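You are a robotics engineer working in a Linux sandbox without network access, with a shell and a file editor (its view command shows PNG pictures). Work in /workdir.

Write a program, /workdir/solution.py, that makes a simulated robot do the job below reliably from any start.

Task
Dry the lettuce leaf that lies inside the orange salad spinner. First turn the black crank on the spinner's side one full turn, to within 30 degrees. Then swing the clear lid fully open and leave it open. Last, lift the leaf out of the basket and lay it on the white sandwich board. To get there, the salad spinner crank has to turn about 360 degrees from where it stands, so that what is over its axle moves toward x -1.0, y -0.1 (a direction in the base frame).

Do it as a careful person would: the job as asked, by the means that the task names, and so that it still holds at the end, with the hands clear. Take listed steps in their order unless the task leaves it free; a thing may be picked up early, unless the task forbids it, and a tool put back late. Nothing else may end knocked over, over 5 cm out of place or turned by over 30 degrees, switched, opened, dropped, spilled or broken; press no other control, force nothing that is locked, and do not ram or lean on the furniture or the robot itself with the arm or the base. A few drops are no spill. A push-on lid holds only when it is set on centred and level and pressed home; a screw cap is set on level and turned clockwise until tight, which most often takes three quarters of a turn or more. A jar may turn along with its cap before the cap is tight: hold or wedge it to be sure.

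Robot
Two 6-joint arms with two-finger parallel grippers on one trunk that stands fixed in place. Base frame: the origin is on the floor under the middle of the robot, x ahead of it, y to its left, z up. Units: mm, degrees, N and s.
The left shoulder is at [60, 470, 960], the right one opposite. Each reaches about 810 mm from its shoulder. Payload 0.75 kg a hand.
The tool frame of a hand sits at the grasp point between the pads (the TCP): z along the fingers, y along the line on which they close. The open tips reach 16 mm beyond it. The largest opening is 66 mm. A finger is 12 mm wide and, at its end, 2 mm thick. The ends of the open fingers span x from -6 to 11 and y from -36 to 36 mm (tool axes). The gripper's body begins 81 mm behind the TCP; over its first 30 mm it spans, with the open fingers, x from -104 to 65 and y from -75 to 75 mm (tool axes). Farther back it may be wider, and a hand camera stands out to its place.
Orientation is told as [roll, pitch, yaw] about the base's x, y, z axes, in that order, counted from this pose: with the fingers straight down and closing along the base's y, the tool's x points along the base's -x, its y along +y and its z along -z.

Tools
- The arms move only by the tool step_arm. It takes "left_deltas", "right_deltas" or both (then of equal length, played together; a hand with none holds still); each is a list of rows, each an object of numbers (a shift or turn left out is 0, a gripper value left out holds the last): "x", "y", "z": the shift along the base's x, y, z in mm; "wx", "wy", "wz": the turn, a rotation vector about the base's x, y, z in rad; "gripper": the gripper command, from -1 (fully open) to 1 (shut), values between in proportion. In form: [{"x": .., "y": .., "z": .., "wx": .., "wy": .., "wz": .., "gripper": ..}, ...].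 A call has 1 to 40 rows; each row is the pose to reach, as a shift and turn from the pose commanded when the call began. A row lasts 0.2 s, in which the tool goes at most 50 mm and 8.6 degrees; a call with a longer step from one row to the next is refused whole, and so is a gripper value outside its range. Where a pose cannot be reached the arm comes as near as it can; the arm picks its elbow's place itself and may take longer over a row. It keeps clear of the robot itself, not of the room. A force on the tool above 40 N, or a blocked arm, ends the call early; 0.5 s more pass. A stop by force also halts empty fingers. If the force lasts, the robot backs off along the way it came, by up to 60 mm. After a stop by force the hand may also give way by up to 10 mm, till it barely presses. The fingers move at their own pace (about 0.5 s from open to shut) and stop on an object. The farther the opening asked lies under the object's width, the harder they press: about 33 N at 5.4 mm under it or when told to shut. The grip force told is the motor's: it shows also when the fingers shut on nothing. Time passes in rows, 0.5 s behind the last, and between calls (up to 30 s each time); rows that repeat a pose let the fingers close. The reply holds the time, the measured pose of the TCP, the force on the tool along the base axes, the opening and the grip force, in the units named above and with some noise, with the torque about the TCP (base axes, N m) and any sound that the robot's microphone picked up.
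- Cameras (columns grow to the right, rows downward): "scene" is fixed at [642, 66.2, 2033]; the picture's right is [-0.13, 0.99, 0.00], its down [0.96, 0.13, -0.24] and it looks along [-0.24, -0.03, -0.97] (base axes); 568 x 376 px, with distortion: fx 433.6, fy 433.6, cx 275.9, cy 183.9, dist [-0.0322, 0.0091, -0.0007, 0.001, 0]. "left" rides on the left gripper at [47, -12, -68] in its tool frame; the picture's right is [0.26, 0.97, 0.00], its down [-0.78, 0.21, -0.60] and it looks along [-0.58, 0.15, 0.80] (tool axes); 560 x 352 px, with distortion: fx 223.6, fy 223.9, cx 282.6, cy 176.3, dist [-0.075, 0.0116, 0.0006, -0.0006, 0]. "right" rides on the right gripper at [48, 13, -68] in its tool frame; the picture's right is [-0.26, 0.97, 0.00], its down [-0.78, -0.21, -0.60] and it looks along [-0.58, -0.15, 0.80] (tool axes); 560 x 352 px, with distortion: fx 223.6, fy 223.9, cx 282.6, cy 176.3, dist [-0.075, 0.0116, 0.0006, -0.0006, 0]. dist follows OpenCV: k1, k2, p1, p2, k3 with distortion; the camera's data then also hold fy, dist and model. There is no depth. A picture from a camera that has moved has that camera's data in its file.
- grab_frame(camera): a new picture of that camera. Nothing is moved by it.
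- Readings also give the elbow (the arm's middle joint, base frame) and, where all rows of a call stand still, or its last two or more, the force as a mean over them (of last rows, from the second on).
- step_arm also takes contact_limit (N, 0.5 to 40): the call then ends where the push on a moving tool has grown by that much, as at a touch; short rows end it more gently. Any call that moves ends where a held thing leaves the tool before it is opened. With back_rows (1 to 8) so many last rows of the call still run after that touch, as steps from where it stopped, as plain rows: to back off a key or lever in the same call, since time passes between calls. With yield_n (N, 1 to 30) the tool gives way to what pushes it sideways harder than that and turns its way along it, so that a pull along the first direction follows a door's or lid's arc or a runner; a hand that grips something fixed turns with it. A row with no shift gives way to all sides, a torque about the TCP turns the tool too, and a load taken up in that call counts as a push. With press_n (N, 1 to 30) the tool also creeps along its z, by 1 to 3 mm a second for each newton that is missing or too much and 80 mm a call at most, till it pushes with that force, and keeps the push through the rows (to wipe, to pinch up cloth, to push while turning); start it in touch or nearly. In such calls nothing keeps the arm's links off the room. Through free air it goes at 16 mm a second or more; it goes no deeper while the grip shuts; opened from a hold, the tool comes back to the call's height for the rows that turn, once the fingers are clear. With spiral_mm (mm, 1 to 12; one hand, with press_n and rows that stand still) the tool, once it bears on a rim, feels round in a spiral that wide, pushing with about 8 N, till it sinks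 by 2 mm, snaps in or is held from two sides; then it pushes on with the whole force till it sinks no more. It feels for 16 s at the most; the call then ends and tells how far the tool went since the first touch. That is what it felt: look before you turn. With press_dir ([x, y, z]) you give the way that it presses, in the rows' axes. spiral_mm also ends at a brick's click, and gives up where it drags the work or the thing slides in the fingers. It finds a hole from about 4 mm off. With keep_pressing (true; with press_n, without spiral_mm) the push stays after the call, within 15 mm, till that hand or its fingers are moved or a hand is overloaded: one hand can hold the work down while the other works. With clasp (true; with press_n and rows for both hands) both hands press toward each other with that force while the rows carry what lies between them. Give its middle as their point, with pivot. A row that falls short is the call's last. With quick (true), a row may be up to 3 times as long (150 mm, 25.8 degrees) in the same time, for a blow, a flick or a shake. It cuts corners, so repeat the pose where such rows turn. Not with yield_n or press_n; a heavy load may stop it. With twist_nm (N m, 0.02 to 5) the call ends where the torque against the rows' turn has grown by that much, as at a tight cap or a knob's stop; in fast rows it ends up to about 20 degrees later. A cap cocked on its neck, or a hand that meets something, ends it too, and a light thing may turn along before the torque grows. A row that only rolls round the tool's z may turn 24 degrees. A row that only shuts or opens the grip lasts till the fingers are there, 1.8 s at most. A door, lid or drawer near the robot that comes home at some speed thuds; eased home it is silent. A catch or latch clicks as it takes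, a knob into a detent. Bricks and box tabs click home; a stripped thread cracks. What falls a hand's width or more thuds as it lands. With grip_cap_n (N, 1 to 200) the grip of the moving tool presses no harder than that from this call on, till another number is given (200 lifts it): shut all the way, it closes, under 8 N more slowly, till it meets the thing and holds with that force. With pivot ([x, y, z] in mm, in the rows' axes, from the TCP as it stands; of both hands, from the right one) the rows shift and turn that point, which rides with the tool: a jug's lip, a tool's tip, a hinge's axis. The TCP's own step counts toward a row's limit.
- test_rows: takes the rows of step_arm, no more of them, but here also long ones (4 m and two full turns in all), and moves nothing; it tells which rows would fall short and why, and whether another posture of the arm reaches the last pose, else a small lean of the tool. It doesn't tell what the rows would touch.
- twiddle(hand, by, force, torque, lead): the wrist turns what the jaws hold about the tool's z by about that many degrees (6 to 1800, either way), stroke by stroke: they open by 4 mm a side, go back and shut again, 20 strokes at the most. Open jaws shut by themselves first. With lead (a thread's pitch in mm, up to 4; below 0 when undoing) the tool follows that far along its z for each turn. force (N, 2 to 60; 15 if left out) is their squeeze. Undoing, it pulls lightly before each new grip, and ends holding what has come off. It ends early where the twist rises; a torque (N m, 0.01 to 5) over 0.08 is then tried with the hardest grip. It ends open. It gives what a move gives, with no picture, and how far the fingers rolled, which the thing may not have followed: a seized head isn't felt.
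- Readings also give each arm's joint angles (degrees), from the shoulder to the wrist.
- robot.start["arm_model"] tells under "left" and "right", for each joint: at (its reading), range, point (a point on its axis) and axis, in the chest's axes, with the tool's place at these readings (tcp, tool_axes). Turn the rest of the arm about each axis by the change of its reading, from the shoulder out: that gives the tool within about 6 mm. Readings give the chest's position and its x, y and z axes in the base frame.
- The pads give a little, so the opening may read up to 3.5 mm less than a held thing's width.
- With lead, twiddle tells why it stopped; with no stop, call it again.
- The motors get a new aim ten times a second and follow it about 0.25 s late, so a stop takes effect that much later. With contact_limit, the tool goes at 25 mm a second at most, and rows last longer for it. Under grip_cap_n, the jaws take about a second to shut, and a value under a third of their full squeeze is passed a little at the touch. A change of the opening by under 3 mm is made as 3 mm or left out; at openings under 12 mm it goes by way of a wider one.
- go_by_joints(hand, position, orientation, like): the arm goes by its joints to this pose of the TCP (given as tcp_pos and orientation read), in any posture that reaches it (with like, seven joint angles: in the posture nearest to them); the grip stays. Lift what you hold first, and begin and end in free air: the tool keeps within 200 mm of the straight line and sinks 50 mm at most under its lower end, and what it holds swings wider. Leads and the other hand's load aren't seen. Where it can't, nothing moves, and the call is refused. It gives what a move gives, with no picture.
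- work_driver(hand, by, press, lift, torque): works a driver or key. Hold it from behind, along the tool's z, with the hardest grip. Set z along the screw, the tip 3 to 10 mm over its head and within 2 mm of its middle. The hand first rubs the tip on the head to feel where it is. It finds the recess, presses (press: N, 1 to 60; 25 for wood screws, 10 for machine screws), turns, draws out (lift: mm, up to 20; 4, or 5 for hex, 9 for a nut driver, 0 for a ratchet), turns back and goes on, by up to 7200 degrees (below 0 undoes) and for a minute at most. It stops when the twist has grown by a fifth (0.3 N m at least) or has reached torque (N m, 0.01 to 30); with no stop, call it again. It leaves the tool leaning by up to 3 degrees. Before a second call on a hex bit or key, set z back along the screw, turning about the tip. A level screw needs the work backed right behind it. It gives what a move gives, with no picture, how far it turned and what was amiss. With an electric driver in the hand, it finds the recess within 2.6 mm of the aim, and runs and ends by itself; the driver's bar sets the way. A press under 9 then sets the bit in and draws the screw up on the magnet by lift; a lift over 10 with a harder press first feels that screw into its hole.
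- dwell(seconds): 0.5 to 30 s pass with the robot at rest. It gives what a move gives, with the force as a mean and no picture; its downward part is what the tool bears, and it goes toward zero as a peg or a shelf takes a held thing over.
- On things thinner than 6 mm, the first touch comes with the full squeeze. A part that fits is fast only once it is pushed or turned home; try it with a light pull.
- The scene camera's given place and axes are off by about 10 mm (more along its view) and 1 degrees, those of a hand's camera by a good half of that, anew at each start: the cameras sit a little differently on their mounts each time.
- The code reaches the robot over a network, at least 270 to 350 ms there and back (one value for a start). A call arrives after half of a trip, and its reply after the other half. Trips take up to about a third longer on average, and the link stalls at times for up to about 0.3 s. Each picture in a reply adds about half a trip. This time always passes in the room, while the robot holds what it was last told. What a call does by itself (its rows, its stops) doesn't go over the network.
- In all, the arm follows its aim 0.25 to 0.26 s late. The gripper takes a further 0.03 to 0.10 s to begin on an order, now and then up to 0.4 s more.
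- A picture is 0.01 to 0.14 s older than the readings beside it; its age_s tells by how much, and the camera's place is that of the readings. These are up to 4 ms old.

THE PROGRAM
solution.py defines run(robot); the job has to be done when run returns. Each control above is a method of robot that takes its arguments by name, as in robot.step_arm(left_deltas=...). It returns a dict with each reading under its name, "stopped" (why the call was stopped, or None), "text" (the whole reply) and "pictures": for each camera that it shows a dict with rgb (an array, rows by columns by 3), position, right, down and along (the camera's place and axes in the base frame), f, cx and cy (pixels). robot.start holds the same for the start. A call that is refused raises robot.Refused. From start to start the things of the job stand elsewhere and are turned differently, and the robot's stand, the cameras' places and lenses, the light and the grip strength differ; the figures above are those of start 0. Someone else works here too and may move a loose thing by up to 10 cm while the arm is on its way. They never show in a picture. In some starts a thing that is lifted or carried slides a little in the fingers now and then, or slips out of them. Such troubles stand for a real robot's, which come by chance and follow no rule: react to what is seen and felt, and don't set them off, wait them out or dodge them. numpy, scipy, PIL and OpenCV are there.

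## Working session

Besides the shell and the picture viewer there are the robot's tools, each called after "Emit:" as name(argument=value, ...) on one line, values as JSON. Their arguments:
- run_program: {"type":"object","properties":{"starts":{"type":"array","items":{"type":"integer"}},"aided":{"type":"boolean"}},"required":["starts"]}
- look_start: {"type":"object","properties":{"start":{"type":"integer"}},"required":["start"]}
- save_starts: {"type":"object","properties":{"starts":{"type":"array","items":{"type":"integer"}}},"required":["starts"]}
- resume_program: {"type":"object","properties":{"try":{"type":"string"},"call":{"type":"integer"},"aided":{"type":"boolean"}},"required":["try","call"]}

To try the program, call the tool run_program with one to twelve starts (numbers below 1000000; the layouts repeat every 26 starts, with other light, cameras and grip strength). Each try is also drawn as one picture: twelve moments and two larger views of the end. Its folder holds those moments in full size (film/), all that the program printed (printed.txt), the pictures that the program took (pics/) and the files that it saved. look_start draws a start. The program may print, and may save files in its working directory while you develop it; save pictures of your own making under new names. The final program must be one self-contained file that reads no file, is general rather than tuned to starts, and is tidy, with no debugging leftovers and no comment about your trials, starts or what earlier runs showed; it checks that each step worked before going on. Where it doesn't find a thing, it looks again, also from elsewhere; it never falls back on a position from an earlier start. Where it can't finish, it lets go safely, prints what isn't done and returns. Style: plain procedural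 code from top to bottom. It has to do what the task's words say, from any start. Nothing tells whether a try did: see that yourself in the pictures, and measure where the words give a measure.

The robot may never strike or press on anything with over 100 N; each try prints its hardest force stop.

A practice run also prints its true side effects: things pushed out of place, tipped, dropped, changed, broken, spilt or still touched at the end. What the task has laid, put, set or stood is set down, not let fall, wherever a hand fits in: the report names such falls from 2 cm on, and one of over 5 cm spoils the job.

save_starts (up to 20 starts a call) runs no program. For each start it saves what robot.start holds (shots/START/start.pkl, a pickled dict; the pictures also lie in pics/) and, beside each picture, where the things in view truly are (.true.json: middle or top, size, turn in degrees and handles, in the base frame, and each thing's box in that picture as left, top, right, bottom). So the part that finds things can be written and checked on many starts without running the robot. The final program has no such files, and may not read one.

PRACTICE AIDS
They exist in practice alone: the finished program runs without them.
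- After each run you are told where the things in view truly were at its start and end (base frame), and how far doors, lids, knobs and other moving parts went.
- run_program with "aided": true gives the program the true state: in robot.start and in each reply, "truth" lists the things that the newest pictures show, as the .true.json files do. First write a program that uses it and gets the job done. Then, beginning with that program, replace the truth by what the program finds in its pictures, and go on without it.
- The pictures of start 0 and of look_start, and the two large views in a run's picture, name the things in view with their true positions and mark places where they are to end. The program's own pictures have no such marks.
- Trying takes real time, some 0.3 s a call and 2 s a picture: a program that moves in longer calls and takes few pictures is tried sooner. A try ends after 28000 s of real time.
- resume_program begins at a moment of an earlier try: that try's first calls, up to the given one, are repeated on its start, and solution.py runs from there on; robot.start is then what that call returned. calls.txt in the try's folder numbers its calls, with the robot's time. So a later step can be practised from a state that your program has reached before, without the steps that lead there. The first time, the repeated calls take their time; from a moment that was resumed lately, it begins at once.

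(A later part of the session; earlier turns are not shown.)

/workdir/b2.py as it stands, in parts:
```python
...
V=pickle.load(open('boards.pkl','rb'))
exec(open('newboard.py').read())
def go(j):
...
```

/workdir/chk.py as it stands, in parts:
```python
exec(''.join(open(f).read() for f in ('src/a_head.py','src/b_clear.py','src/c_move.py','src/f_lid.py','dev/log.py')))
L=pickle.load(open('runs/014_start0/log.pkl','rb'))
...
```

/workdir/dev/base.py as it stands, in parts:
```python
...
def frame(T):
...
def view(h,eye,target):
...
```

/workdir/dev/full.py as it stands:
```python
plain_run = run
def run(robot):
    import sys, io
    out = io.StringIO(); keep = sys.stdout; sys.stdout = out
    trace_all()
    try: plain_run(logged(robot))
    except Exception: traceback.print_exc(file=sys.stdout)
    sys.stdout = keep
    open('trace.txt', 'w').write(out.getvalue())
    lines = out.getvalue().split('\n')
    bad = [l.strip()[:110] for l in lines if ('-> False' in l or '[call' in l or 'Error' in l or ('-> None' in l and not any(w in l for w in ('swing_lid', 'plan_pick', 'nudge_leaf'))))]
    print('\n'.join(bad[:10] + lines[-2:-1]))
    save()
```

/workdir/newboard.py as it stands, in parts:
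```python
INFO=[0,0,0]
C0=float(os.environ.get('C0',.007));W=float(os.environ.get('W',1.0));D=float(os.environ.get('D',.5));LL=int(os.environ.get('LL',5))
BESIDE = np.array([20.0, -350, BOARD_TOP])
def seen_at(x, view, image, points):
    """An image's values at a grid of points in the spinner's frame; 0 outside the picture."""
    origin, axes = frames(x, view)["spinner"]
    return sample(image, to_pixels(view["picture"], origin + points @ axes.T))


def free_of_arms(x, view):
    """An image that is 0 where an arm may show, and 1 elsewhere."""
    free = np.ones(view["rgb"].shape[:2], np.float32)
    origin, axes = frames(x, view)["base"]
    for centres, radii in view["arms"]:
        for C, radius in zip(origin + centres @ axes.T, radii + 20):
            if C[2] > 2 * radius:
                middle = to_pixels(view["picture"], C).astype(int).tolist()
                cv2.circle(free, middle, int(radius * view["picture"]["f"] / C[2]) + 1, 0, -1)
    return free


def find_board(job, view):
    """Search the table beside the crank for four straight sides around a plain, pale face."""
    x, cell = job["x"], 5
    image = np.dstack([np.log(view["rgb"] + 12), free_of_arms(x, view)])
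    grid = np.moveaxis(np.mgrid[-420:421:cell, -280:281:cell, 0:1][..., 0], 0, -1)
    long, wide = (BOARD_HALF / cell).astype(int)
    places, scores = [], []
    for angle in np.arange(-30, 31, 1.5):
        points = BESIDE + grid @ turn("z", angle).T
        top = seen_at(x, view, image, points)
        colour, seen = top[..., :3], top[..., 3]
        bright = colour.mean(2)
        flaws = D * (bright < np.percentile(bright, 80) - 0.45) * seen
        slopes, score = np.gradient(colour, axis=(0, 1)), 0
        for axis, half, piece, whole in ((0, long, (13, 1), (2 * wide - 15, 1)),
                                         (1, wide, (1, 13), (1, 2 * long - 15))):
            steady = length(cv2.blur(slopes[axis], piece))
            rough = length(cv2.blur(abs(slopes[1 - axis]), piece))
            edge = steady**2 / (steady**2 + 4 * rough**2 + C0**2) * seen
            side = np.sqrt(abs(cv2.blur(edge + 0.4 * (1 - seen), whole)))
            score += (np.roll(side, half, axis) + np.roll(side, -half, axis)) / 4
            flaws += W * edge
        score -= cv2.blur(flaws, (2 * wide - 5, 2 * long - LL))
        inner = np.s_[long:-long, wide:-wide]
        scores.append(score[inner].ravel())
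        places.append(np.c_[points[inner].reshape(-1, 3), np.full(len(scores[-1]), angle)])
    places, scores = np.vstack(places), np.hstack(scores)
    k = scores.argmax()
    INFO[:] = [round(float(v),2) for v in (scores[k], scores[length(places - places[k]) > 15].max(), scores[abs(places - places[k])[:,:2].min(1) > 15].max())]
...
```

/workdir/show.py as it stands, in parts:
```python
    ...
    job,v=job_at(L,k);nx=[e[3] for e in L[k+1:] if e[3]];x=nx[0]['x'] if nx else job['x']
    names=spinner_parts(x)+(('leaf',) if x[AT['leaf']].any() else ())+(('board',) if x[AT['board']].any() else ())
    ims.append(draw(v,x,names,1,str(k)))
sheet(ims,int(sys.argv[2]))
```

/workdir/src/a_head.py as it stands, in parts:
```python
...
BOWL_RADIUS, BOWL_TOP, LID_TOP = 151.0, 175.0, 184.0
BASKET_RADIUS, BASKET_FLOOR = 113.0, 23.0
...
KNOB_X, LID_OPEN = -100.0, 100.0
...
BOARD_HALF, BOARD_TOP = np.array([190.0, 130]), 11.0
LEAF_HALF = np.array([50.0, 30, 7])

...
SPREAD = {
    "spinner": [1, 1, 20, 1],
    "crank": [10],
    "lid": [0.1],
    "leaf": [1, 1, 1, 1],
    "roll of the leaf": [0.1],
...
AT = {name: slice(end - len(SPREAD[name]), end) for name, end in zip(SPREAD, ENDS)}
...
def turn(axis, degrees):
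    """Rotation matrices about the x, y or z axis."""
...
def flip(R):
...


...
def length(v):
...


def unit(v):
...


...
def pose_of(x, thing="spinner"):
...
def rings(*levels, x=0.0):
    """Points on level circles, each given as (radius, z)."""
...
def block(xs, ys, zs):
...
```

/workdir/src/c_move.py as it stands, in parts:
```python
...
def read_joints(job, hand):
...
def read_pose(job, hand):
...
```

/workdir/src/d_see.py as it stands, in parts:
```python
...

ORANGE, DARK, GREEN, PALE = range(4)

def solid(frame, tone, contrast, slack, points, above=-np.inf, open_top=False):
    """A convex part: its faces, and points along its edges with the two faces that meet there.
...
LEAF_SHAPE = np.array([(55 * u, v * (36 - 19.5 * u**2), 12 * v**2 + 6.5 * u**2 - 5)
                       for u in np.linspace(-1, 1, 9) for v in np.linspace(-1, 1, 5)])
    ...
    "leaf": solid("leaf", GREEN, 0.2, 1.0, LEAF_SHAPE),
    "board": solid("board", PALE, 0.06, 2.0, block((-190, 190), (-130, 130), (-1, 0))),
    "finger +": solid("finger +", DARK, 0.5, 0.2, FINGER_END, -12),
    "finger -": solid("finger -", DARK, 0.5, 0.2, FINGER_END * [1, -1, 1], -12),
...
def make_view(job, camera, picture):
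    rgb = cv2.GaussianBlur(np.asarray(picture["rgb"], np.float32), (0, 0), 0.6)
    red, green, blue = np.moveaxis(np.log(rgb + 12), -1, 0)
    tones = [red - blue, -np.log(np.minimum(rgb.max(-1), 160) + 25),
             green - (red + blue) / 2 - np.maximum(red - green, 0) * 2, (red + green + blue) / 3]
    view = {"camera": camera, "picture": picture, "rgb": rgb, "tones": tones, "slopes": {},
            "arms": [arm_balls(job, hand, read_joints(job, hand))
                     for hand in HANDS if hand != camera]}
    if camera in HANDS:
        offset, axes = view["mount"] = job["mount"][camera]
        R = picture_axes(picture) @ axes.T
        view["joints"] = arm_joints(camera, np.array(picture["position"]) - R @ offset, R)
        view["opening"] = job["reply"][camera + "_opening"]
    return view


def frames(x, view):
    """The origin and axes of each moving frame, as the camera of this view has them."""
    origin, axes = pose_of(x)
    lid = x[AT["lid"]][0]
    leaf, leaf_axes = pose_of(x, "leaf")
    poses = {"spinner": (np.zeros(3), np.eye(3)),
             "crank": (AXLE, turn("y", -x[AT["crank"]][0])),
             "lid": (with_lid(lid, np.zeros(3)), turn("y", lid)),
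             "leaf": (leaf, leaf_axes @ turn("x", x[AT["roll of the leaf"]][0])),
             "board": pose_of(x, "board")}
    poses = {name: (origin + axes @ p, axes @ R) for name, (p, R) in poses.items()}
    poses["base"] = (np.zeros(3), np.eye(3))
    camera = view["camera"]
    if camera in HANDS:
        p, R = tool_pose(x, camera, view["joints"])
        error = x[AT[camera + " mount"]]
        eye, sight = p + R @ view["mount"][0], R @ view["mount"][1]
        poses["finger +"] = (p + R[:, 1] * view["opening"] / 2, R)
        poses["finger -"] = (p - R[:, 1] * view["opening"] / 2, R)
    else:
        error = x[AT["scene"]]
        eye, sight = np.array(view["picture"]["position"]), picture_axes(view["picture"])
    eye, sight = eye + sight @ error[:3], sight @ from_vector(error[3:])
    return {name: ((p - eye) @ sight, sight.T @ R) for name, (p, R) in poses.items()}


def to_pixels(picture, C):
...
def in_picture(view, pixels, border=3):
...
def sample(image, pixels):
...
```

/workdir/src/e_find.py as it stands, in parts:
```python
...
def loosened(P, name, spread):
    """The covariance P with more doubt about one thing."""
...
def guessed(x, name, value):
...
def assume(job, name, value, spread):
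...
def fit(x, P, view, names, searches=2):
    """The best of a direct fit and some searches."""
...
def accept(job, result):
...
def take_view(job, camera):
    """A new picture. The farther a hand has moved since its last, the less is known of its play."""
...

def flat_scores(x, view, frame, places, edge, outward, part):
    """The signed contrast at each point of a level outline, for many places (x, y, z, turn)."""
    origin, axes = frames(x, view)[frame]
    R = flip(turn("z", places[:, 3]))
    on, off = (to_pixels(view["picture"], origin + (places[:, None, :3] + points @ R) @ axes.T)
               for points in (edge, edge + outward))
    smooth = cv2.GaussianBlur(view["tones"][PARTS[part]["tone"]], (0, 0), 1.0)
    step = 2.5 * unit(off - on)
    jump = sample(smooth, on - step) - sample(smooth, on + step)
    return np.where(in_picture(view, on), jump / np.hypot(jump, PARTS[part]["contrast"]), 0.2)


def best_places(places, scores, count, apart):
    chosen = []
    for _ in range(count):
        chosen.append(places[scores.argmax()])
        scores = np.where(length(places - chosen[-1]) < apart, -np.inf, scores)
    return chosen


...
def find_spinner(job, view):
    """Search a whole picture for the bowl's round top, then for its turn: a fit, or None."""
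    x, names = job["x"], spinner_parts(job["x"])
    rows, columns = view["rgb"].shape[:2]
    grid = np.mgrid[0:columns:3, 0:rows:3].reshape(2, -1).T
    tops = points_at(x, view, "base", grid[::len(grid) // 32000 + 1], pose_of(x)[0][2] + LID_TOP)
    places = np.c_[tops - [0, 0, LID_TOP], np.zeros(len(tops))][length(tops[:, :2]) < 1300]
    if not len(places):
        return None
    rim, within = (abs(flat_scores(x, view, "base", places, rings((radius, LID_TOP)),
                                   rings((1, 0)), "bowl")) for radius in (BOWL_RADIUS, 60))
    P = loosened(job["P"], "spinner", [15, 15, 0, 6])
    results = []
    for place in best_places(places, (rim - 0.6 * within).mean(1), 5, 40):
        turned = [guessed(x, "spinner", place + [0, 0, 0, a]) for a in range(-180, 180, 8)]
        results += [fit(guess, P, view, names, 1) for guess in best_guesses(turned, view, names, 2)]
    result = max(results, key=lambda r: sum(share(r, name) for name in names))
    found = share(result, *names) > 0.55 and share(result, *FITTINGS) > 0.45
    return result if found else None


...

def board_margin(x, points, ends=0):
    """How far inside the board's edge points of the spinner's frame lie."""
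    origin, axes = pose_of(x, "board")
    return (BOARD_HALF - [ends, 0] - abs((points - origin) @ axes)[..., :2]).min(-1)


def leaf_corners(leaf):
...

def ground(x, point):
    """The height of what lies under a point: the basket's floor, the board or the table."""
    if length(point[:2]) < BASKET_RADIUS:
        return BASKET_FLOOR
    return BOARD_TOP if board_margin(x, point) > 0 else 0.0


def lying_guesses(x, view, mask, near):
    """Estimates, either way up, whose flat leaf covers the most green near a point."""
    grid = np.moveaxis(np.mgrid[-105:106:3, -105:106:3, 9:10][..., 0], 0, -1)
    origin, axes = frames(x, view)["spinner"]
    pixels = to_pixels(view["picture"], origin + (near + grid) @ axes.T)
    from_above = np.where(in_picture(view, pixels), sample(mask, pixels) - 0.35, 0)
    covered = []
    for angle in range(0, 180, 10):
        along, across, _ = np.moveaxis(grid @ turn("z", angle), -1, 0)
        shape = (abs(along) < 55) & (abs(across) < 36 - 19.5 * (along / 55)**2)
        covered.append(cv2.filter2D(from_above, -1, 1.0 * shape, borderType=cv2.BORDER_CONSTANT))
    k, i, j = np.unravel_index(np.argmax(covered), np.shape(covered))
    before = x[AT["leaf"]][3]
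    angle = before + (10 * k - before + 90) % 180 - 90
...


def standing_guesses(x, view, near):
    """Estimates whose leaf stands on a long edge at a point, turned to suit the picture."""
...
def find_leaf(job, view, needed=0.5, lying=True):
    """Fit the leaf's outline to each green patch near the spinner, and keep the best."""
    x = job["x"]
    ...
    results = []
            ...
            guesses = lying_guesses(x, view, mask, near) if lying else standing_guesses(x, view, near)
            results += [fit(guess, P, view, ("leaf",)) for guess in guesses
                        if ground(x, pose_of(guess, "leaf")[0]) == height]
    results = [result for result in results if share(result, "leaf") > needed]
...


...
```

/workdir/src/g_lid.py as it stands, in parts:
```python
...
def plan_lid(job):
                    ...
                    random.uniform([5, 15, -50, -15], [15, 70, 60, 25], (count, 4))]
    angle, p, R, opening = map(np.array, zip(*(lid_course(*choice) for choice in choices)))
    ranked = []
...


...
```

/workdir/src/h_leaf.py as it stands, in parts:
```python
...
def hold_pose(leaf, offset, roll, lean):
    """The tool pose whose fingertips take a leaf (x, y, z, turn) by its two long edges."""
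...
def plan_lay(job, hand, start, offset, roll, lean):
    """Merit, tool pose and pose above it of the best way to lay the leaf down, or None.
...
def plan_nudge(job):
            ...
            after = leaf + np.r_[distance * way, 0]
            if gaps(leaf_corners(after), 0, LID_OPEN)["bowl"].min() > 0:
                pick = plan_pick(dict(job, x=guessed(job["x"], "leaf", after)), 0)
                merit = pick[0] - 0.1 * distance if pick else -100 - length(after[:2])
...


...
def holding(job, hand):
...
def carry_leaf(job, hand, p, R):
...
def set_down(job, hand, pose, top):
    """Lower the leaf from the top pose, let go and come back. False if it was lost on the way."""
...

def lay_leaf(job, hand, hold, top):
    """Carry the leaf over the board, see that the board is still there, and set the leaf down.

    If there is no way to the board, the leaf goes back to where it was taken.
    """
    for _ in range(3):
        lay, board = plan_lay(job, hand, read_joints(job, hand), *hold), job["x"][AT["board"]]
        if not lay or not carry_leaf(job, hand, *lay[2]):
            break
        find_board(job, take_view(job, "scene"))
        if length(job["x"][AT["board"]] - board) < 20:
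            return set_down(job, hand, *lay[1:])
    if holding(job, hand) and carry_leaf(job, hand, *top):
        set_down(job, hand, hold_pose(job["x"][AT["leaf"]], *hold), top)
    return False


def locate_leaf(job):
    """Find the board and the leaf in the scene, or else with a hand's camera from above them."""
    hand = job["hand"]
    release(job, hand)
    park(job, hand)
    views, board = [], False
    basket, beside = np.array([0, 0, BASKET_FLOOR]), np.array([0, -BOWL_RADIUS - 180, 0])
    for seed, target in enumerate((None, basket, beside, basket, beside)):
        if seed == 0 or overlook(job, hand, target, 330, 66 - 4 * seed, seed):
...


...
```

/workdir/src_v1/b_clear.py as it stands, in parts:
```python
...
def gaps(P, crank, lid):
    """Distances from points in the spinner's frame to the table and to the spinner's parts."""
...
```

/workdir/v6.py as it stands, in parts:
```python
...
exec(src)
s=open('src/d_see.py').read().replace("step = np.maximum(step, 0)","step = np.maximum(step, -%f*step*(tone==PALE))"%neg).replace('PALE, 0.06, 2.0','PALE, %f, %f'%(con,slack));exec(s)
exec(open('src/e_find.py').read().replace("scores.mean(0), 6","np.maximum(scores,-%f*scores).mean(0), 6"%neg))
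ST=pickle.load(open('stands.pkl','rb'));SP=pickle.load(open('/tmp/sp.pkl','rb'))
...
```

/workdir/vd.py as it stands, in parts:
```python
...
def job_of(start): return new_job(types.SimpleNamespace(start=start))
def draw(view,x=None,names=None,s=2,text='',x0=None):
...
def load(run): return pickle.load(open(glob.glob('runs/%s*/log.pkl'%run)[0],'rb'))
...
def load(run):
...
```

```bash
cd /workdir && rm -rf src_v2 && cp -r src src_v2 && python3 - <<'EOF'
import re
p='src/e_find.py';s=open(p).read()

old=s[s.index('def flat_scores('):s.index('def best_places(')]
new='''def seen_at(x, view, image, points):
    """An image's values at a grid of points in the spinner's frame; 0 outside the picture."""
    origin, axes = frames(x, view)["spinner"]
    return sample(image, to_pixels(view["picture"], origin + points @ axes.T))


def ring_contrast(x, view, middles, radius):
    """How clearly the picture shows a level circle round each of many points of the base frame."""
    origin, axes = frames(x, view)["base"]
    on, off = (to_pixels(view["picture"], origin + (middles[:, None] + rings((r, 0))) @ axes.T)
               for r in (radius, radius + 1))
    smooth = cv2.GaussianBlur(view["tones"][ORANGE], (0, 0), 1.0)
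    step = 2.5 * unit(off - on)
    jump = abs(sample(smooth, on - step) - sample(smooth, on + step))
    return np.where(in_picture(view, on), jump / np.hypot(jump, 0.15), 0.2).mean(1)


'''
s=s.replace(old,new)
old=s[s.index('    places = np.c_[tops - [0, 0, LID_TOP]'):s.index('        results += [fit(guess, P, view, names, 1) for guess')]
new='''    tops = tops[length(tops[:, :2]) < 1300]
    if not len(tops):
        return None
    scores = ring_contrast(x, view, tops, BOWL_RADIUS) - 0.6 * ring_contrast(x, view, tops, 60)
    P = loosened(job["P"], "spinner", [15, 15, 0, 6])
    results = []
    for place in best_places(tops - [0, 0, LID_TOP], scores, 5, 40):
        turned = [guessed(x, "spinner", np.r_[place, angle]) for angle in range(-180, 180, 8)]
'''
s=s.replace(old,new)

old=s[s.index('def find_board('):s.index('def board_margin(')]
new='''def free_of_arms(x, view):
    """An image that is 0 where an arm may show, and 1 elsewhere."""
    free = np.ones(view["rgb"].shape[:2], np.float32)
    origin, axes = frames(x, view)["base"]
    for centres, radii in view["arms"]:
        for C, radius in zip(origin + centres @ axes.T, radii + 20):
            if C[2] > 2 * radius:
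                middle = to_pixels(view["picture"], C).astype(int).tolist()
                cv2.circle(free, middle, int(radius * view["picture"]["f"] / C[2]) + 1, 0, -1)
    return free


def board_scores(colour, seen, long, wide):
    """For each cell of a map, how well it is the middle of a plain, pale face with straight sides."""
    bright = colour.mean(2)
    flaws = (bright < np.percentile(bright, 80) - 0.45) * seen
    slopes, sides = np.gradient(colour, axis=(0, 1)), 0
    for axis, half, piece, whole in ((0, long, (13, 1), (2 * wide - 15, 1)),
                                     (1, wide, (1, 13), (1, 2 * long - 15))):
        steady = length(cv2.blur(slopes[axis], piece))
        rough = length(cv2.blur(abs(slopes[1 - axis]), piece))
        edge = steady**2 / (steady**2 + 4 * rough**2 + 0.007**2) * seen
        side = np.sqrt(abs(cv2.blur(edge + 0.4 * (1 - seen), whole)))
        sides += np.roll(side, half, axis) + np.roll(side, -half, axis)
        flaws += edge
    return sides / 4 - cv2.blur(flaws, (2 * wide - 5, 2 * long - 5)) / 2


def find_board(job, view):
    """Search maps of the table beside the crank, turned step by step, for the board."""
    x, cell = job["x"], 5
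    image = np.dstack([np.log(view["rgb"] + 12), free_of_arms(x, view)])
    grid = np.moveaxis(np.mgrid[-420:421:cell, -280:281:cell, 0:1][..., 0], 0, -1)
    long, wide = (BOARD_HALF / cell).astype(int)
    inner = np.s_[long:-long, wide:-wide]
    places, scores = [], []
    for angle in np.arange(-30, 31, 1.5):
        points = BESIDE_CRANK + grid @ turn("z", angle).T
        top = seen_at(x, view, image, points)
        scores.append(board_scores(top[..., :3], top[..., 3], long, wide)[inner].ravel())
        places.append(np.c_[points[inner].reshape(-1, 3), np.full(len(scores[-1]), angle)])
    places = np.vstack(places)
    scores = np.hstack(scores) + 0.08 * (length(places - x[AT["board"]]) < 10)
    if scores.max() < 0.62:
        return False
    assume(job, "board", places[scores.argmax()], SPREAD["board"])
    return True


'''
s=s.replace(old,new)
old=s[s.index('    origin, axes = frames(x, view)["spinner"]\n    pixels = to_pixels(view["picture"], origin + (near + grid)'):s.index('    covered = []')]
new='''    from_above = seen_at(x, view, mask - 0.35, near + grid)
'''
s=s.replace(old,new)
open(p,'w').write(s)

p='src/d_see.py';s=open(p).read()
s=s.replace('ORANGE, DARK, GREEN, PALE = range(4)','ORANGE, DARK, GREEN = range(3)')
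s=s.replace('''    "board": solid("board", PALE, 0.06, 2.0, block((-190, 190), (-130, 130), (-1, 0))),\n''','')
s=s.replace(''' - np.maximum(red - green, 0) * 2, (red + green + blue) / 3]''',''' - np.maximum(red - green, 0) * 2]''')
s=s.replace('''x[AT["roll of the leaf"]][0])),
             "board": pose_of(x, "board")}''','''x[AT["roll of the leaf"]][0]))}''')
open(p,'w').write(s)
p='src/a_head.py';s=open(p).read()
s=s.replace('''LEAF_HALF = np''','''BESIDE_CRANK = np.array([20.0, -350, BOARD_TOP])
LEAF_HALF = np''')
open(p,'w').write(s)
p='src/h_leaf.py';s=open(p).read()
s=s.replace('''    basket, beside = np.array([0, 0, BASKET_FLOOR]), np.array([0, -BOWL_RADIUS - 180, 0])
    for seed, target in enumerate((None, basket, beside, basket, beside)):''','''    basket = np.array([0, 0, BASKET_FLOOR])
    for seed, target in enumerate((None, basket, BESIDE_CRANK, basket, BESIDE_CRANK)):''')
open(p,'w').write(s)
s=open('b2.py').read()
s=s.replace("exec(open('newboard.py').read())","INFO=[0,0,0]")
open('b2.py','w').write(s)
s=open('show.py').read()
s=s.replace("+(('board',) if x[AT['board']].any() else ())","")
s=s.replace("    ims.append(draw(v,x,names,1,str(k)))","""    ims.append(draw(v,x,names,1,str(k)));b=x[AT['board']];o,A=frames(x,v)['spinner']
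    if b.any():
        c=b[:3]+block((-190,190),(-130,130),(0,))[[0,1,3,2,0]]@turn('z',b[3]).T;c=np.vstack([np.linspace(c[i],c[i+1],20) for i in range(4)])
        cv2.polylines(ims[-1],[to_pixels(v['picture'],o+c@A.T).round().astype(int)],True,(255,0,255))""")
open('show.py','w').write(s)
EOF
export OMP_NUM_THREADS=1 OPENBLAS_NUM_THREADS=1; time python3 b2.py
```

```text
30 True [14.9  2.   0. ] [0, 0, 0]
78 True [-35.   -1.3  -1.3] [0, 0, 0]
83 True [12.9  1.6  0.5] [0, 0, 0]
3 of 220 [3.6 7.7] 0.21328282356262207
score [0. 0. 0.] lead [0. 0. 0. 0.] false [0. 0. 0.]
real	0m23.505s
user	0m43.607s
sys	0m1.739s
```

```bash
cd /workdir && python3 - <<'EOF'
p='src/e_find.py';s=open(p).read()
old=s[s.index('def ground('):s.index('def lying_guesses(')]
new='''def can_rest(x, height):
    """Whether the estimated leaf is over the ground of that height: basket floor, board or table."""
    middle, axes = pose_of(x, "leaf")
    if length(middle[:2]) < BASKET_RADIUS:
        return height == BASKET_FLOOR
    overlap = board_margin(x, middle + LEAF_SHAPE @ axes.T).max()
    return (height == BOARD_TOP and overlap > -8) or (height == 0 and overlap < 12)


'''
s=s.replace(old,new)
s=s.replace('''            results += [fit(guess, P, view, ("leaf",)) for guess in guesses
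                        if ground(x, pose_of(guess, "leaf")[0]) == height]''','''            results += [fit(guess, P, view, ("leaf",)) for guess in guesses
                        if can_rest(guess, height)]''')
open(p,'w').write(s)
p='src/h_leaf.py';s=open(p).read()
old=s[s.index('def lay_leaf('):s.index('def locate_leaf(')]
new='''def lay_leaf(job, hand, hold, top):
    """Carry the leaf over the board, see that the board is still there, and set the leaf down.

    If there is no way on, the leaf is set down at the last place that it was over.
    """
    pose, carried = hold_pose(job["x"][AT["leaf"]], *hold), False
    for _ in range(3):
        lay, board = plan_lay(job, hand, read_joints(job, hand), *hold), job["x"][AT["board"]]
        if not lay or not carry_leaf(job, hand, *lay[2]):
            break
        pose, top, carried = lay[1], lay[2], True
        find_board(job, take_view(job, "scene"))
        if length(job["x"][AT["board"]] - board) < 20:
            break
    there = length(read_pose(job, hand)[0] - top[0]) < 20
    if not holding(job, hand) or not (there or carry_leaf(job, hand, *top)):
        return False
    return set_down(job, hand, pose, top) and carried


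'''
s=s.replace(old,new)
s=s.replace('''            if gaps(leaf_corners(after), 0, LID_OPEN)["bowl"].min() > 0:
''','''            toward_edge = way[0] < 0 and after[0] < -100
            if gaps(leaf_corners(after), 0, LID_OPEN)["bowl"].min() > 0 and not toward_edge:
''')
open(p,'w').write(s)
EOF
cat > t1.py <<'EOF'
exec(open('vd.py').read())
from multiprocessing import Pool
def go(i):
    st=pickle.load(open('shots/%d/start.pkl'%i,'rb'));job=job_of(st);v=make_view(job,'scene',st['pictures']['scene'])
    r=find_spinner(job,v);r0=pickle.load(open('shots/%d/sp.pkl'%i,'rb'))
    if not r: return i,None
    accept(job,r);b=find_board(job,v);l=find_leaf(job,v,.68)
    return i,abs(r['x'][:4]-r0['x'][:4]).max().round(2),b,l,job['x'][AT['leaf']].round()
if __name__=='__main__':
    for r in Pool(2).map(go,range(0,99,5)): print(*r)
EOF
export OMP_NUM_THREADS=1 OPENBLAS_NUM_THREADS=1; time python3 t1.py; cat src/*.py | awk 'length>100{print NR": "length": "$0}'; python3 -m pyflakes --version
```

```text
0 0.0 True False [0. 0. 0. 0.]
5 0.0 True False [0. 0. 0. 0.]
10 0.0 True False [0. 0. 0. 0.]
15 0.0 True False [0. 0. 0. 0.]
20 0.0 True False [0. 0. 0. 0.]
25 0.0 True False [0. 0. 0. 0.]
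30 0.0 True False [0. 0. 0. 0.]
35 0.0 True False [0. 0. 0. 0.]
40 0.0 True False [0. 0. 0. 0.]
45 0.0 True False [0. 0. 0. 0.]
50 0.0 True False [0. 0. 0. 0.]
55 0.0 True False [0. 0. 0. 0.]
60 0.0 True False [0. 0. 0. 0.]
65 0.0 True False [0. 0. 0. 0.]
70 0.0 True False [0. 0. 0. 0.]
75 0.0 True False [0. 0. 0. 0.]
80 0.0 True False [0. 0. 0. 0.]
85 0.0 True False [0. 0. 0. 0.]
90 0.0 True False [0. 0. 0. 0.]
95 0.0 True False [0. 0. 0. 0.]
404: 102:     """Open the fingers fully. They skip small changes, so from nearly open they first close a bit."""
453: 101: FINGER_ROOT = np.vstack([block((-12, 16), (2.5, 16), (-14,)), block((-28, 31), (4, 29), (-45, -70))])
885: 102:     """For each cell of a map, how well it is the middle of a plain, pale face with straight sides."""
928: 101:     return leaf[..., None, :3] + block(*np.outer(LEAF_HALF, [-1, 1])) @ flip(turn("z", leaf[..., 3]))
937: 101:     """Whether the estimated leaf is over the ground of that height: basket floor, board or table."""
983: 102:             guesses = lying_guesses(x, view, mask, near) if lying else standing_guesses(x, view, near)
1052: 104:     lean, swing, roll, carry = np.mgrid[-40:91:10, -180:180:10, -90:91:180, 0.5:1.1:0.25].reshape(4, -1)
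1389: 101:     """The hand, TCPs, tool axes and top pose that lead the shut fingertips along a line, or None."""
real	0m33.965s
user	0m59.609s
sys	0m1.033s
python3.13: No module named pyflakes
```

```bash
cd /workdir && python3 - <<'EOF'
def rep(p,a,b):
    s=open(p).read();assert a in s,a;open(p,'w').write(s.replace(a,b))
rep('src/c_move.py','"""Open the fingers fully. They skip small changes, so from nearly open they first close a bit."""','"""Open the fingers fully. They skip small changes, so from nearly open they close first."""')
rep('src/d_see.py','(-14,)), block((-28, 31)','(-14,)),\n                         block((-28, 31)')
rep('src/e_find.py','"""For each cell of a map, how well it is the middle of a plain, pale face with straight sides."""','"""How well each cell of a map is the middle of a plain, pale face with straight sides."""')
rep('src/e_find.py','''    return leaf[..., None, :3] + block(*np.outer(LEAF_HALF, [-1, 1])) @ flip(turn("z", leaf[..., 3]))''','''    corners = block(*np.outer(LEAF_HALF, [-1, 1]))
    return leaf[..., None, :3] + corners @ flip(turn("z", leaf[..., 3]))''')
rep('src/e_find.py','"""Whether the estimated leaf is over the ground of that height: basket floor, board or table."""','"""Whether the leaf is over the ground of that height: the basket\'s floor, board or table."""')
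rep('src/e_find.py','''            guesses = lying_guesses(x, view, mask, near) if lying else standing_guesses(x, view, near)''','''            guesses = (lying_guesses(x, view, mask, near) if lying
                       else standing_guesses(x, view, near))''')
rep('src/f_crank.py','''    lean, swing, roll, carry = np.mgrid[-40:91:10, -180:180:10, -90:91:180, 0.5:1.1:0.25].reshape(4, -1)''','''    choices = np.mgrid[-40:91:10, -180:180:10, -90:91:180, 0.5:1.1:0.25]
    lean, swing, roll, carry = choices.reshape(4, -1)''')
rep('src/h_leaf.py','"""The hand, TCPs, tool axes and top pose that lead the shut fingertips along a line, or None."""','"""Hand, TCPs, tool axes and top pose that lead the shut fingertips along a line, or None."""')
EOF
cat > lint.py <<'EOF'
import ast,glob,re,collections
s=''.join(open(f).read() for f in sorted(glob.glob('src/*.py')));t=ast.parse(s)
loads=collections.Counter(n.id for n in ast.walk(t) if isinstance(n,ast.Name) and isinstance(n.ctx,ast.Load))
top=[n.name for n in t.body if isinstance(n,ast.FunctionDef)]+[m.id for n in t.body if isinstance(n,ast.Assign) for m in ast.walk(n.targets[0]) if isinstance(m,ast.Name)]
print('unused',[n for n in top if not loads[n]])
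import builtins
for f in t.body:
    if isinstance(f,ast.FunctionDef):
        st={n.id for n in ast.walk(f) if isinstance(n,ast.Name) and isinstance(n.ctx,ast.Store)}|{n.arg for n in ast.walk(f) if isinstance(n,ast.arg)}
        ld={n.id for n in ast.walk(f) if isinstance(n,ast.Name) and isinstance(n.ctx,ast.Load)}
        if st-ld-{'_'}: print(f.name,'unused',st-ld)
        if st&set(top): print(f.name,'shadows',st&set(top))
        u=ld-st-set(top)-set(dir(builtins))-{'np','cv2','Rotation','ConvexHull'}
        if u: print(f.name,'undefined',u)
print([i+1 for i,l in enumerate(s.split('\n')) if len(l)>100], len(s.split('\n')))
EOF
python3 lint.py
```

```text
unused ['run']
between shadows {'share'}
arm_balls shadows {'share'}
lid_course shadows {'share'}
plan_lid unused {'opening', '_'}
plan_lid shadows {'travel'}
[] 1625
```

```bash
cd /workdir && python3 - <<'EOF'
import re
def rep(p,a,b):
    s=open(p).read();assert a in s,a;open(p,'w').write(s.replace(a,b))
def infunc(p,name,a,b):
    s=open(p).read();i=s.index('def %s('%name);j=s.find('\n\n\n',i);j=len(s) if j<0 else j
    s=s[:i]+re.sub(r'\b%s\b'%a,b,s[i:j])+s[j:];open(p,'w').write(s)
infunc('src/a_head.py','between','share','part')
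infunc('src/b_clear.py','arm_balls','share','part')
infunc('src/g_lid.py','lid_course','share','part')
infunc('src/g_lid.py','plan_lid','travel','steps')
rep('src/g_lid.py','angle, p, R, opening = map(np.array','angle, p, R, _ = map(np.array')
EOF
python3 lint.py; cat src/*.py dev/log.py dev/full.py > solution.py
```

```text
unused ['run']
[] 1625
```

Emit:
run_program(starts=[78,30,101,102,103,104,105,106,107,108,109,110], aided=true)

```text
start 78: the program ran to its end; ended at 315 s after 151 calls; force stops 0; side effects: none; picture: runs/025_start78/film.png
truly, at the start (base frame, mm): salad spinner crank middle [491.0, -107.0, 933.0], turned to -0.0 degrees (shut 0.0, open 360.0); salad spinner lid middle [466.0, 101.0, 925.0], turned to -0.0 degrees (shut 0.0, open 100.0); lettuce leaf middle [475.0, 46.0, 775.0], turned 6.0 degrees; board top [523.0, -229.0, 756.0], turned 7.0 degrees; tomato middle [289.0, 294.0, 770.0], turned 6.0 degrees
truly, at the end (base frame, mm): salad spinner crank middle [491.0, -108.0, 933.0], turned to 359.8 degrees (shut 0.0, open 360.0); salad spinner lid middle [651.0, 119.0, 1090.0], turned to 99.5 degrees (shut 0.0, open 100.0); lettuce leaf middle [464.0, -257.0, 763.0], turned 33.0 degrees; board top [523.0, -229.0, 756.0], turned 7.0 degrees; tomato middle [289.0, 294.0, 770.0], turned 6.0 degrees
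truly, parts that move: salad spinner crank turns from 0 (shut) to 360 (open) degrees: -0 at the start, -0 to 359.8 on the way, 359.8 at the end; salad spinner lid turns from 0 (shut) to 100 (open) degrees: -0 at the start, -0 to 99.5 on the way, 99.5 at the end; salad spinner basket turns from 0 (shut) to 360 (open) degrees: -0 at the start, -0 to 1799.2 on the way, 1799.2 at the end
Done.

start 30: the program ran to its end; ended at 252 s after 110 calls; force stops 0; side effects: none; picture: runs/025_start30/film.png
truly, at the start (base frame, mm): salad spinner crank middle [472.0, 10.0, 936.0], turned to -0.0 degrees (shut 0.0, open 360.0); salad spinner lid middle [483.0, 219.0, 928.0], turned to -0.0 degrees (shut 0.0, open 100.0); lettuce leaf middle [483.0, 164.0, 778.0], turned -4.0 degrees; board top [534.0, -107.0, 759.0], turned 176.0 degrees; tomato middle [342.0, 440.0, 773.0], turned -4.0 degrees
truly, at the end (base frame, mm): salad spinner crank middle [471.0, 10.0, 936.0], turned to 359.9 degrees (shut 0.0, open 360.0); salad spinner lid middle [668.0, 205.0, 1093.0], turned to 99.0 degrees (shut 0.0, open 100.0); lettuce leaf middle [446.0, -74.0, 766.0], turned 60.0 degrees; board top [534.0, -107.0, 759.0], turned 176.0 degrees; tomato middle [342.0, 440.0, 773.0], turned -4.0 degrees
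truly, parts that move: salad spinner crank turns from 0 (shut) to 360 (open) degrees: -0 at the start, -0.1 to 360 on the way, 359.9 at the end; salad spinner lid turns from 0 (shut) to 100 (open) degrees: -0 at the start, -0 to 99 on the way, 99 at the end; salad spinner basket turns from 0 (shut) to 360 (open) degrees: -0 at the start, -0.7 to 1799.9 on the way, 1799.5 at the end
Done.

start 101: the program ran to its end; ended at 250 s after 115 calls; force stops 0; side effects: none; picture: runs/025_start101/film.png
truly, at the start (base frame, mm): salad spinner crank middle [480.0, 146.0, 939.0], turned to -0.0 degrees (shut 0.0, open 360.0); salad spinner lid middle [464.0, 355.0, 931.0], turned to -0.0 degrees (shut 0.0, open 100.0); lettuce leaf middle [471.0, 300.0, 781.0], turned 3.0 degrees; board top [467.0, 29.0, 762.0], turned 3.0 degrees; tomato middle [295.0, 555.0, 776.0], turned 3.0 degrees; salad spinner basket middle [467.0, 355.0, 807.0], turned to -0.0 degrees (shut 0.0, open 360.0); salad spinner middle [481.0, 343.0, 845.0], turned -87.0 degrees
truly, at the end (base frame, mm): salad spinner crank middle [472.0, 146.0, 939.0], turned to 359.3 degrees (shut 0.0, open 360.0); salad spinner lid middle [646.0, 361.0, 1096.0], turned to 98.7 degrees (shut 0.0, open 100.0); lettuce leaf middle [384.0, 18.0, 769.0], turned -6.0 degrees; board top [467.0, 29.0, 762.0], turned 3.0 degrees; tomato middle [295.0, 555.0, 776.0], turned 3.0 degrees; salad spinner basket middle [465.0, 355.0, 807.0], turned to 1796.5 degrees (shut 0.0, open 360.0); salad spinner middle [477.0, 343.0, 845.0], turned -88.0 degrees
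truly, parts that move: salad spinner crank turns from 0 (shut) to 360 (open) degrees: -0 at the start, -0 to 359.3 on the way, 359.3 at the end; salad spinner lid turns from 0 (shut) to 100 (open) degrees: -0 at the start, -0 to 98.7 on the way, 98.7 at the end; salad spinner basket turns from 0 (shut) to 360 (open) degrees: -0 at the start, -0 to 1796.5 on the way, 1796.5 at the end
[call 24] left hand out of reach, approached as far as the arm can: row 4 (row 4: the arm would meet the robot
#24 t54 glide(left) -> False  at [ -93.  -231.4  120.6] F [2.1, -4.5, 3.4] [0.0s]
Done.

start 102: the program ran to its end; ended at 253 s after 116 calls; force stops 0; side effects: none; picture: runs/025_start102/film.png
truly, at the start (base frame, mm): salad spinner crank middle [471.0, 8.0, 928.0], turned to -0.0 degrees (shut 0.0, open 360.0); salad spinner lid middle [475.0, 217.0, 920.0], turned to -0.0 degrees (shut 0.0, open 100.0); lettuce leaf middle [476.0, 162.0, 770.0], turned -2.0 degrees; board top [448.0, -107.0, 751.0], turned -2.0 degrees; tomato middle [324.0, 432.0, 765.0], turned -2.0 degrees
truly, at the end (base frame, mm): salad spinner crank middle [470.0, 8.0, 928.0], turned to 360.9 degrees (shut 0.0, open 360.0); salad spinner lid middle [661.0, 210.0, 1085.0], turned to 99.4 degrees (shut 0.0, open 100.0); lettuce leaf middle [400.0, -97.0, 758.0], turned 42.0 degrees; board top [448.0, -107.0, 751.0], turned -2.0 degrees; tomato middle [324.0, 432.0, 765.0], turned -2.0 degrees
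truly, parts that move: salad spinner crank turns from 0 (shut) to 360 (open) degrees: -0 at the start, -0.1 to 361 on the way, 360.9 at the end; salad spinner lid turns from 0 (shut) to 100 (open) degrees: -0 at the start, -0 to 99.4 on the way, 99.4 at the end; salad spinner basket turns from 0 (shut) to 360 (open) degrees: -0 at the start, -0.6 to 1804.8 on the way, 1804.6 at the end
Done.

start 103: the program ran to its end; ended at 241 s after 107 calls; force stops 0; side effects: none; picture: runs/025_start103/film.png
truly, at the start (base frame, mm): salad spinner crank middle [502.0, -21.0, 930.0], turned to -0.0 degrees (shut 0.0, open 360.0); salad spinner lid middle [503.0, 188.0, 922.0], turned to -0.0 degrees (shut 0.0, open 100.0); lettuce leaf middle [505.0, 133.0, 772.0], turned -1.0 degrees; board top [480.0, -137.0, 753.0], turned -1.0 degrees; tomato middle [350.0, 400.0, 767.0], turned -1.0 degrees
truly, at the end (base frame, mm): salad spinner crank middle [501.0, -22.0, 930.0], turned to 359.2 degrees (shut 0.0, open 360.0); salad spinner lid middle [689.0, 182.0, 1087.0], turned to 99.4 degrees (shut 0.0, open 100.0); lettuce leaf middle [406.0, -109.0, 760.0], turned 29.0 degrees; board top [480.0, -137.0, 753.0], turned -1.0 degrees; tomato middle [350.0, 400.0, 767.0], turned -1.0 degrees
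truly, parts that move: salad spinner crank turns from 0 (shut) to 360 (open) degrees: -0 at the start, -0 to 359.2 on the way, 359.2 at the end; salad spinner lid turns from 0 (shut) to 100 (open) degrees: -0 at the start, -0 to 99.4 on the way, 99.4 at the end; salad spinner basket turns from 0 (shut) to 360 (open) degrees: -0 at the start, -0 to 1796.1 on the way, 1796.1 at the end
Done.

start 104: the program ran to its end; ended at 336 s after 156 calls; force stops 0; side effects: none; picture: runs/025_start104/film.png
truly, at the start (base frame, mm): salad spinner crank middle [491.0, -107.0, 932.0], turned to -0.0 degrees (shut 0.0, open 360.0); salad spinner lid middle [466.0, 101.0, 924.0], turned to -0.0 degrees (shut 0.0, open 100.0); lettuce leaf middle [475.0, 46.0, 774.0], turned 6.0 degrees; board top [523.0, -229.0, 755.0], turned 7.0 degrees; tomato middle [289.0, 294.0, 770.0], turned 6.0 degrees
truly, at the end (base frame, mm): salad spinner crank middle [491.0, -107.0, 932.0], turned to 359.1 degrees (shut 0.0, open 360.0); salad spinner lid middle [653.0, 119.0, 1089.0], turned to 99.6 degrees (shut 0.0, open 100.0); lettuce leaf middle [468.0, -257.0, 762.0], turned 33.0 degrees; board top [523.0, -229.0, 755.0], turned 7.0 degrees; tomato middle [289.0, 294.0, 770.0], turned 6.0 degrees
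truly, parts that move: salad spinner crank turns from 0 (shut) to 360 (open) degrees: -0 at the start, -0 to 359.1 on the way, 359.1 at the end; salad spinner lid turns from 0 (shut) to 100 (open) degrees: -0 at the start, -0 to 99.6 on the way, 99.6 at the end; salad spinner basket turns from 0 (shut) to 360 (open) degrees: -0 at the start, -0 to 1795.6 on the way, 1795.3 at the end
#75 t170 find_leaf(scene,0.7) -> False  cr 359.0 lid 99.5 | dsp [ 5.5 -0.6  0.3 -0.2] true cr 359.1 lid 99.6 [
[call 96] stopped in row 5 (left hand): the held thing left the tool; the commanded pose is now the measured o
#96 t207 glide(left,9) -> False  at [ -4.8 -17.1 118.3] F [-0.8, 1.1, 0.5] [0.0s]
#96 t207 pick_leaf(left) -> False   [2.2s]
Done.

start 105: the program ran to its end; ended at 234 s after 107 calls; force stops 0; side effects: none; picture: runs/025_start105/film.png
truly, at the start (base frame, mm): salad spinner crank middle [499.0, 84.0, 937.0], turned to -0.0 degrees (shut 0.0, open 360.0); salad spinner lid middle [510.0, 292.0, 929.0], turned to -0.0 degrees (shut 0.0, open 100.0); lettuce leaf middle [510.0, 237.0, 779.0], turned -4.0 degrees; board top [483.0, -36.0, 760.0], turned -4.0 degrees; tomato middle [368.0, 512.0, 775.0], turned -4.0 degrees; salad spinner basket middle [513.0, 292.0, 805.0], turned to -0.0 degrees (shut 0.0, open 360.0)
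truly, at the end (base frame, mm): salad spinner crank middle [499.0, 83.0, 937.0], turned to 358.1 degrees (shut 0.0, open 360.0); salad spinner lid middle [696.0, 278.0, 1094.0], turned to 99.3 degrees (shut 0.0, open 100.0); lettuce leaf middle [460.0, -36.0, 767.0], turned 66.0 degrees; board top [483.0, -36.0, 760.0], turned -4.0 degrees; tomato middle [368.0, 512.0, 775.0], turned -4.0 degrees; salad spinner basket middle [513.0, 291.0, 805.0], turned to 1790.6 degrees (shut 0.0, open 360.0)
truly, parts that move: salad spinner crank turns from 0 (shut) to 360 (open) degrees: -0 at the start, -0.1 to 358.3 on the way, 358.1 at the end; salad spinner lid turns from 0 (shut) to 100 (open) degrees: -0 at the start, -0 to 99.3 on the way, 99.3 at the end; salad spinner basket turns from 0 (shut) to 360 (open) degrees: -0 at the start, -0.4 to 1791.3 on the way, 1790.6 at the end
Done.

start 106: the program ran to its end; ended at 271 s after 122 calls; force stops 1, the hardest at 40 N; side effects: none; picture: runs/025_start106/film.png
truly, at the start (base frame, mm): salad spinner crank middle [480.0, 91.0, 934.0], turned to -0.0 degrees (shut 0.0, open 360.0); salad spinner lid middle [487.0, 299.0, 926.0], turned to -0.0 degrees (shut 0.0, open 100.0); lettuce leaf middle [487.0, 245.0, 776.0], turned -3.0 degrees; board top [476.0, -21.0, 757.0], turned 177.0 degrees; tomato middle [340.0, 516.0, 771.0], turned -3.0 degrees; salad spinner basket middle [490.0, 299.0, 802.0], turned to -0.0 degrees (shut 0.0, open 360.0); salad spinner middle [502.0, 286.0, 840.0], turned -93.0 degrees
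truly, at the end (base frame, mm): salad spinner crank middle [482.0, 89.0, 934.0], turned to 355.9 degrees (shut 0.0, open 360.0); salad spinner lid middle [671.0, 288.0, 1091.0], turned to 98.6 degrees (shut 0.0, open 100.0); lettuce leaf middle [441.0, -10.0, 764.0], turned 62.0 degrees; board top [476.0, -21.0, 757.0], turned 177.0 degrees; tomato middle [340.0, 516.0, 771.0], turned -3.0 degrees; salad spinner basket middle [490.0, 298.0, 802.0], turned to 1779.6 degrees (shut 0.0, open 360.0); salad spinner middle [502.0, 285.0, 840.0], turned -93.0 degrees
truly, parts that move: salad spinner crank turns from 0 (shut) to 360 (open) degrees: -0 at the start, -0 to 355.9 on the way, 355.9 at the end; salad spinner lid turns from 0 (shut) to 100 (open) degrees: -0 at the start, -0 to 98.6 on the way, 98.6 at the end; salad spinner basket turns from 0 (shut) to 360 (open) degrees: -0 at the start, -0 to 1779.6 on the way, 1779.6 at the end
[call 48] stops so far: 1, the hardest at 40 N | stopped in row 21 (right hand): the force on the tool passed 
[call 49] stops so far: 1, the hardest at 40 N
[call 50] stops so far: 1, the hardest at 40 N
#52 t112 make_stroke(right,0.5,84.5,360.0) -> False   [1.9s]
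[call 53] stops so far: 1, the hardest at 40 N
[call 54] stops so far: 1, the hardest at 40 N
[call 55] stops so far: 1, the hardest at 40 N
[call 58] stops so far: 1, the hardest at 40 N
[call 59] stops so far: 1, the hardest at 40 N
[call 62] stops so far: 1, the hardest at 40 N
Done.

start 107: the program ran to its end; ended at 252 s after 114 calls; force stops 0; side effects: none; picture: runs/025_start107/film.png
truly, at the start (base frame, mm): salad spinner crank middle [530.0, 13.0, 943.0], turned to -0.0 degrees (shut 0.0, open 360.0); salad spinner lid middle [521.0, 222.0, 935.0], turned to -0.0 degrees (shut 0.0, open 100.0); lettuce leaf middle [526.0, 167.0, 785.0], turned 2.0 degrees; board top [529.0, -117.0, 766.0], turned -180.0 degrees; tomato middle [358.0, 427.0, 780.0], turned 2.0 degrees
truly, at the end (base frame, mm): salad spinner crank middle [530.0, 12.0, 943.0], turned to 359.6 degrees (shut 0.0, open 360.0); salad spinner lid middle [709.0, 226.0, 1099.0], turned to 100.0 degrees (shut 0.0, open 100.0); lettuce leaf middle [443.0, -76.0, 773.0], turned 35.0 degrees; board top [529.0, -117.0, 766.0], turned -180.0 degrees; tomato middle [358.0, 427.0, 780.0], turned 2.0 degrees
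truly, parts that move: salad spinner crank turns from 0 (shut) to 360 (open) degrees: -0 at the start, -0 to 359.6 on the way, 359.6 at the end; salad spinner lid turns from 0 (shut) to 100 (open) degrees: -0 at the start, -0 to 100 on the way, 100 at the end; salad spinner basket turns from 0 (shut) to 360 (open) degrees: -0 at the start, -0 to 1798.2 on the way, 1798.2 at the end
Done.

start 108: the program ran to its end; ended at 308 s after 142 calls; force stops 0; side effects: none; picture: runs/025_start108/film.png
truly, at the start (base frame, mm): salad spinner crank middle [472.0, 10.0, 945.0], turned to -0.0 degrees (shut 0.0, open 360.0); salad spinner lid middle [483.0, 219.0, 937.0], turned to -0.0 degrees (shut 0.0, open 100.0); lettuce leaf middle [483.0, 164.0, 787.0], turned -4.0 degrees; board top [534.0, -107.0, 768.0], turned 176.0 degrees; tomato middle [342.0, 440.0, 782.0], turned -4.0 degrees
truly, at the end (base frame, mm): salad spinner crank middle [471.0, 10.0, 945.0], turned to 360.2 degrees (shut 0.0, open 360.0); salad spinner lid middle [668.0, 205.0, 1101.0], turned to 98.9 degrees (shut 0.0, open 100.0); lettuce leaf middle [557.0, -144.0, 775.0], turned 70.0 degrees; board top [534.0, -107.0, 768.0], turned 176.0 degrees; tomato middle [342.0, 440.0, 782.0], turned -4.0 degrees
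truly, parts that move: salad spinner crank turns from 0 (shut) to 360 (open) degrees: -0 at the start, -0 to 360.3 on the way, 360.2 at the end; salad spinner lid turns from 0 (shut) to 100 (open) degrees: -0 at the start, -0 to 98.9 on the way, 98.9 at the end; salad spinner basket turns from 0 (shut) to 360 (open) degrees: -0 at the start, -0.2 to 1801.3 on the way, 1800.8 at the end
#89 t194 find_leaf(scene,0.7) -> False  cr 361.2 lid 98.8 | dsp [4.4 3.1 0.6 0. ] true cr 360.3 lid 98.9 [0.2s
Done.

start 109: the program ran to its end; ended at 335 s after 151 calls; force stops 0; side effects: none; picture: runs/025_start109/film.png
truly, at the start (base frame, mm): salad spinner crank middle [480.0, -24.0, 931.0], turned to -0.0 degrees (shut 0.0, open 360.0); salad spinner lid middle [496.0, 185.0, 923.0], turned to -0.0 degrees (shut 0.0, open 100.0); lettuce leaf middle [494.0, 130.0, 773.0], turned -5.0 degrees; board top [575.0, -151.0, 754.0], turned 174.0 degrees; tomato middle [360.0, 409.0, 768.0], turned -5.0 degrees
truly, at the end (base frame, mm): salad spinner crank middle [481.0, -24.0, 931.0], turned to 357.9 degrees (shut 0.0, open 360.0); salad spinner lid middle [682.0, 166.0, 1088.0], turned to 99.6 degrees (shut 0.0, open 100.0); lettuce leaf middle [519.0, -180.0, 761.0], turned 56.0 degrees; board top [575.0, -151.0, 754.0], turned 174.0 degrees; tomato middle [360.0, 409.0, 768.0], turned -5.0 degrees
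truly, parts that move: salad spinner crank turns from 0 (shut) to 360 (open) degrees: -0 at the start, -0.5 to 358.1 on the way, 357.9 at the end; salad spinner lid turns from 0 (shut) to 100 (open) degrees: -0 at the start, -0 to 99.6 on the way, 99.6 at the end; salad spinner basket turns from 0 (shut) to 360 (open) degrees: -0 at the start, -2.3 to 1790.5 on the way, 1789.6 at the end
#104 t228 plan_carry(left) -> None   [0.9s]
#125 t278 straddle_leaf(right) -> False   [1.2s]
#127 t283 pick_leaf(right) -> False   [1.6s]
#133 t296 track(right) -> None  cr 358.0 lid 99.5 leaf [  12.9 -385.9   18.   146.6] | dsp [ 3.6  0.4  0.4 -0.
Done.

start 110: the program ran to its end; ended at 306 s after 137 calls; force stops 0; side effects: leaf was dropped, not set down; lettuce leaf was let fall 9 cm into its place; picture: runs/025_start110/film.png
truly, at the start (base frame, mm): salad spinner crank middle [518.0, 62.0, 944.0], turned to -0.0 degrees (shut 0.0, open 360.0); salad spinner lid middle [525.0, 271.0, 935.0], turned to -0.0 degrees (shut 0.0, open 100.0); lettuce leaf middle [525.0, 216.0, 786.0], turned -3.0 degrees; board top [518.0, -56.0, 767.0], turned -4.0 degrees; tomato middle [378.0, 488.0, 781.0], turned -3.0 degrees
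truly, at the end (base frame, mm): salad spinner crank middle [516.0, 61.0, 944.0], turned to 358.6 degrees (shut 0.0, open 360.0); salad spinner lid middle [710.0, 258.0, 1100.0], turned to 99.0 degrees (shut 0.0, open 100.0); lettuce leaf middle [450.0, -40.0, 774.0], turned 57.0 degrees; board top [518.0, -56.0, 767.0], turned -4.0 degrees; tomato middle [378.0, 488.0, 781.0], turned -3.0 degrees
truly, parts that move: salad spinner crank turns from 0 (shut) to 360 (open) degrees: -0 at the start, -0 to 358.6 on the way, 358.6 at the end; salad spinner lid turns from 0 (shut) to 100 (open) degrees: -0 at the start, -0 to 99 on the way, 99 at the end; salad spinner basket turns from 0 (shut) to 360 (open) degrees: -0 at the start, -0 to 1793.2 on the way, 1792.9 at the end
#13 t33 overlook(right,300,50,0) -> False   [0.0s]
#13 t33 overlook(right,260,65,1) -> False   [0.0s]
[call 106] heard: thud | stopped in row 30 (left hand): the held thing left the tool; the commanded pose is no
#106 t234 carry_leaf(left) -> False   [0.1s]
#106 t234 lay_leaf(left) -> False   [0.1s]
#115 t255 track(left) -> None  cr 358.5 lid 98.8 leaf [ -73.8 -305.8   18.   149.6] | dsp [ 6.1  0.2 -0.2 -0.2
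Done.
```

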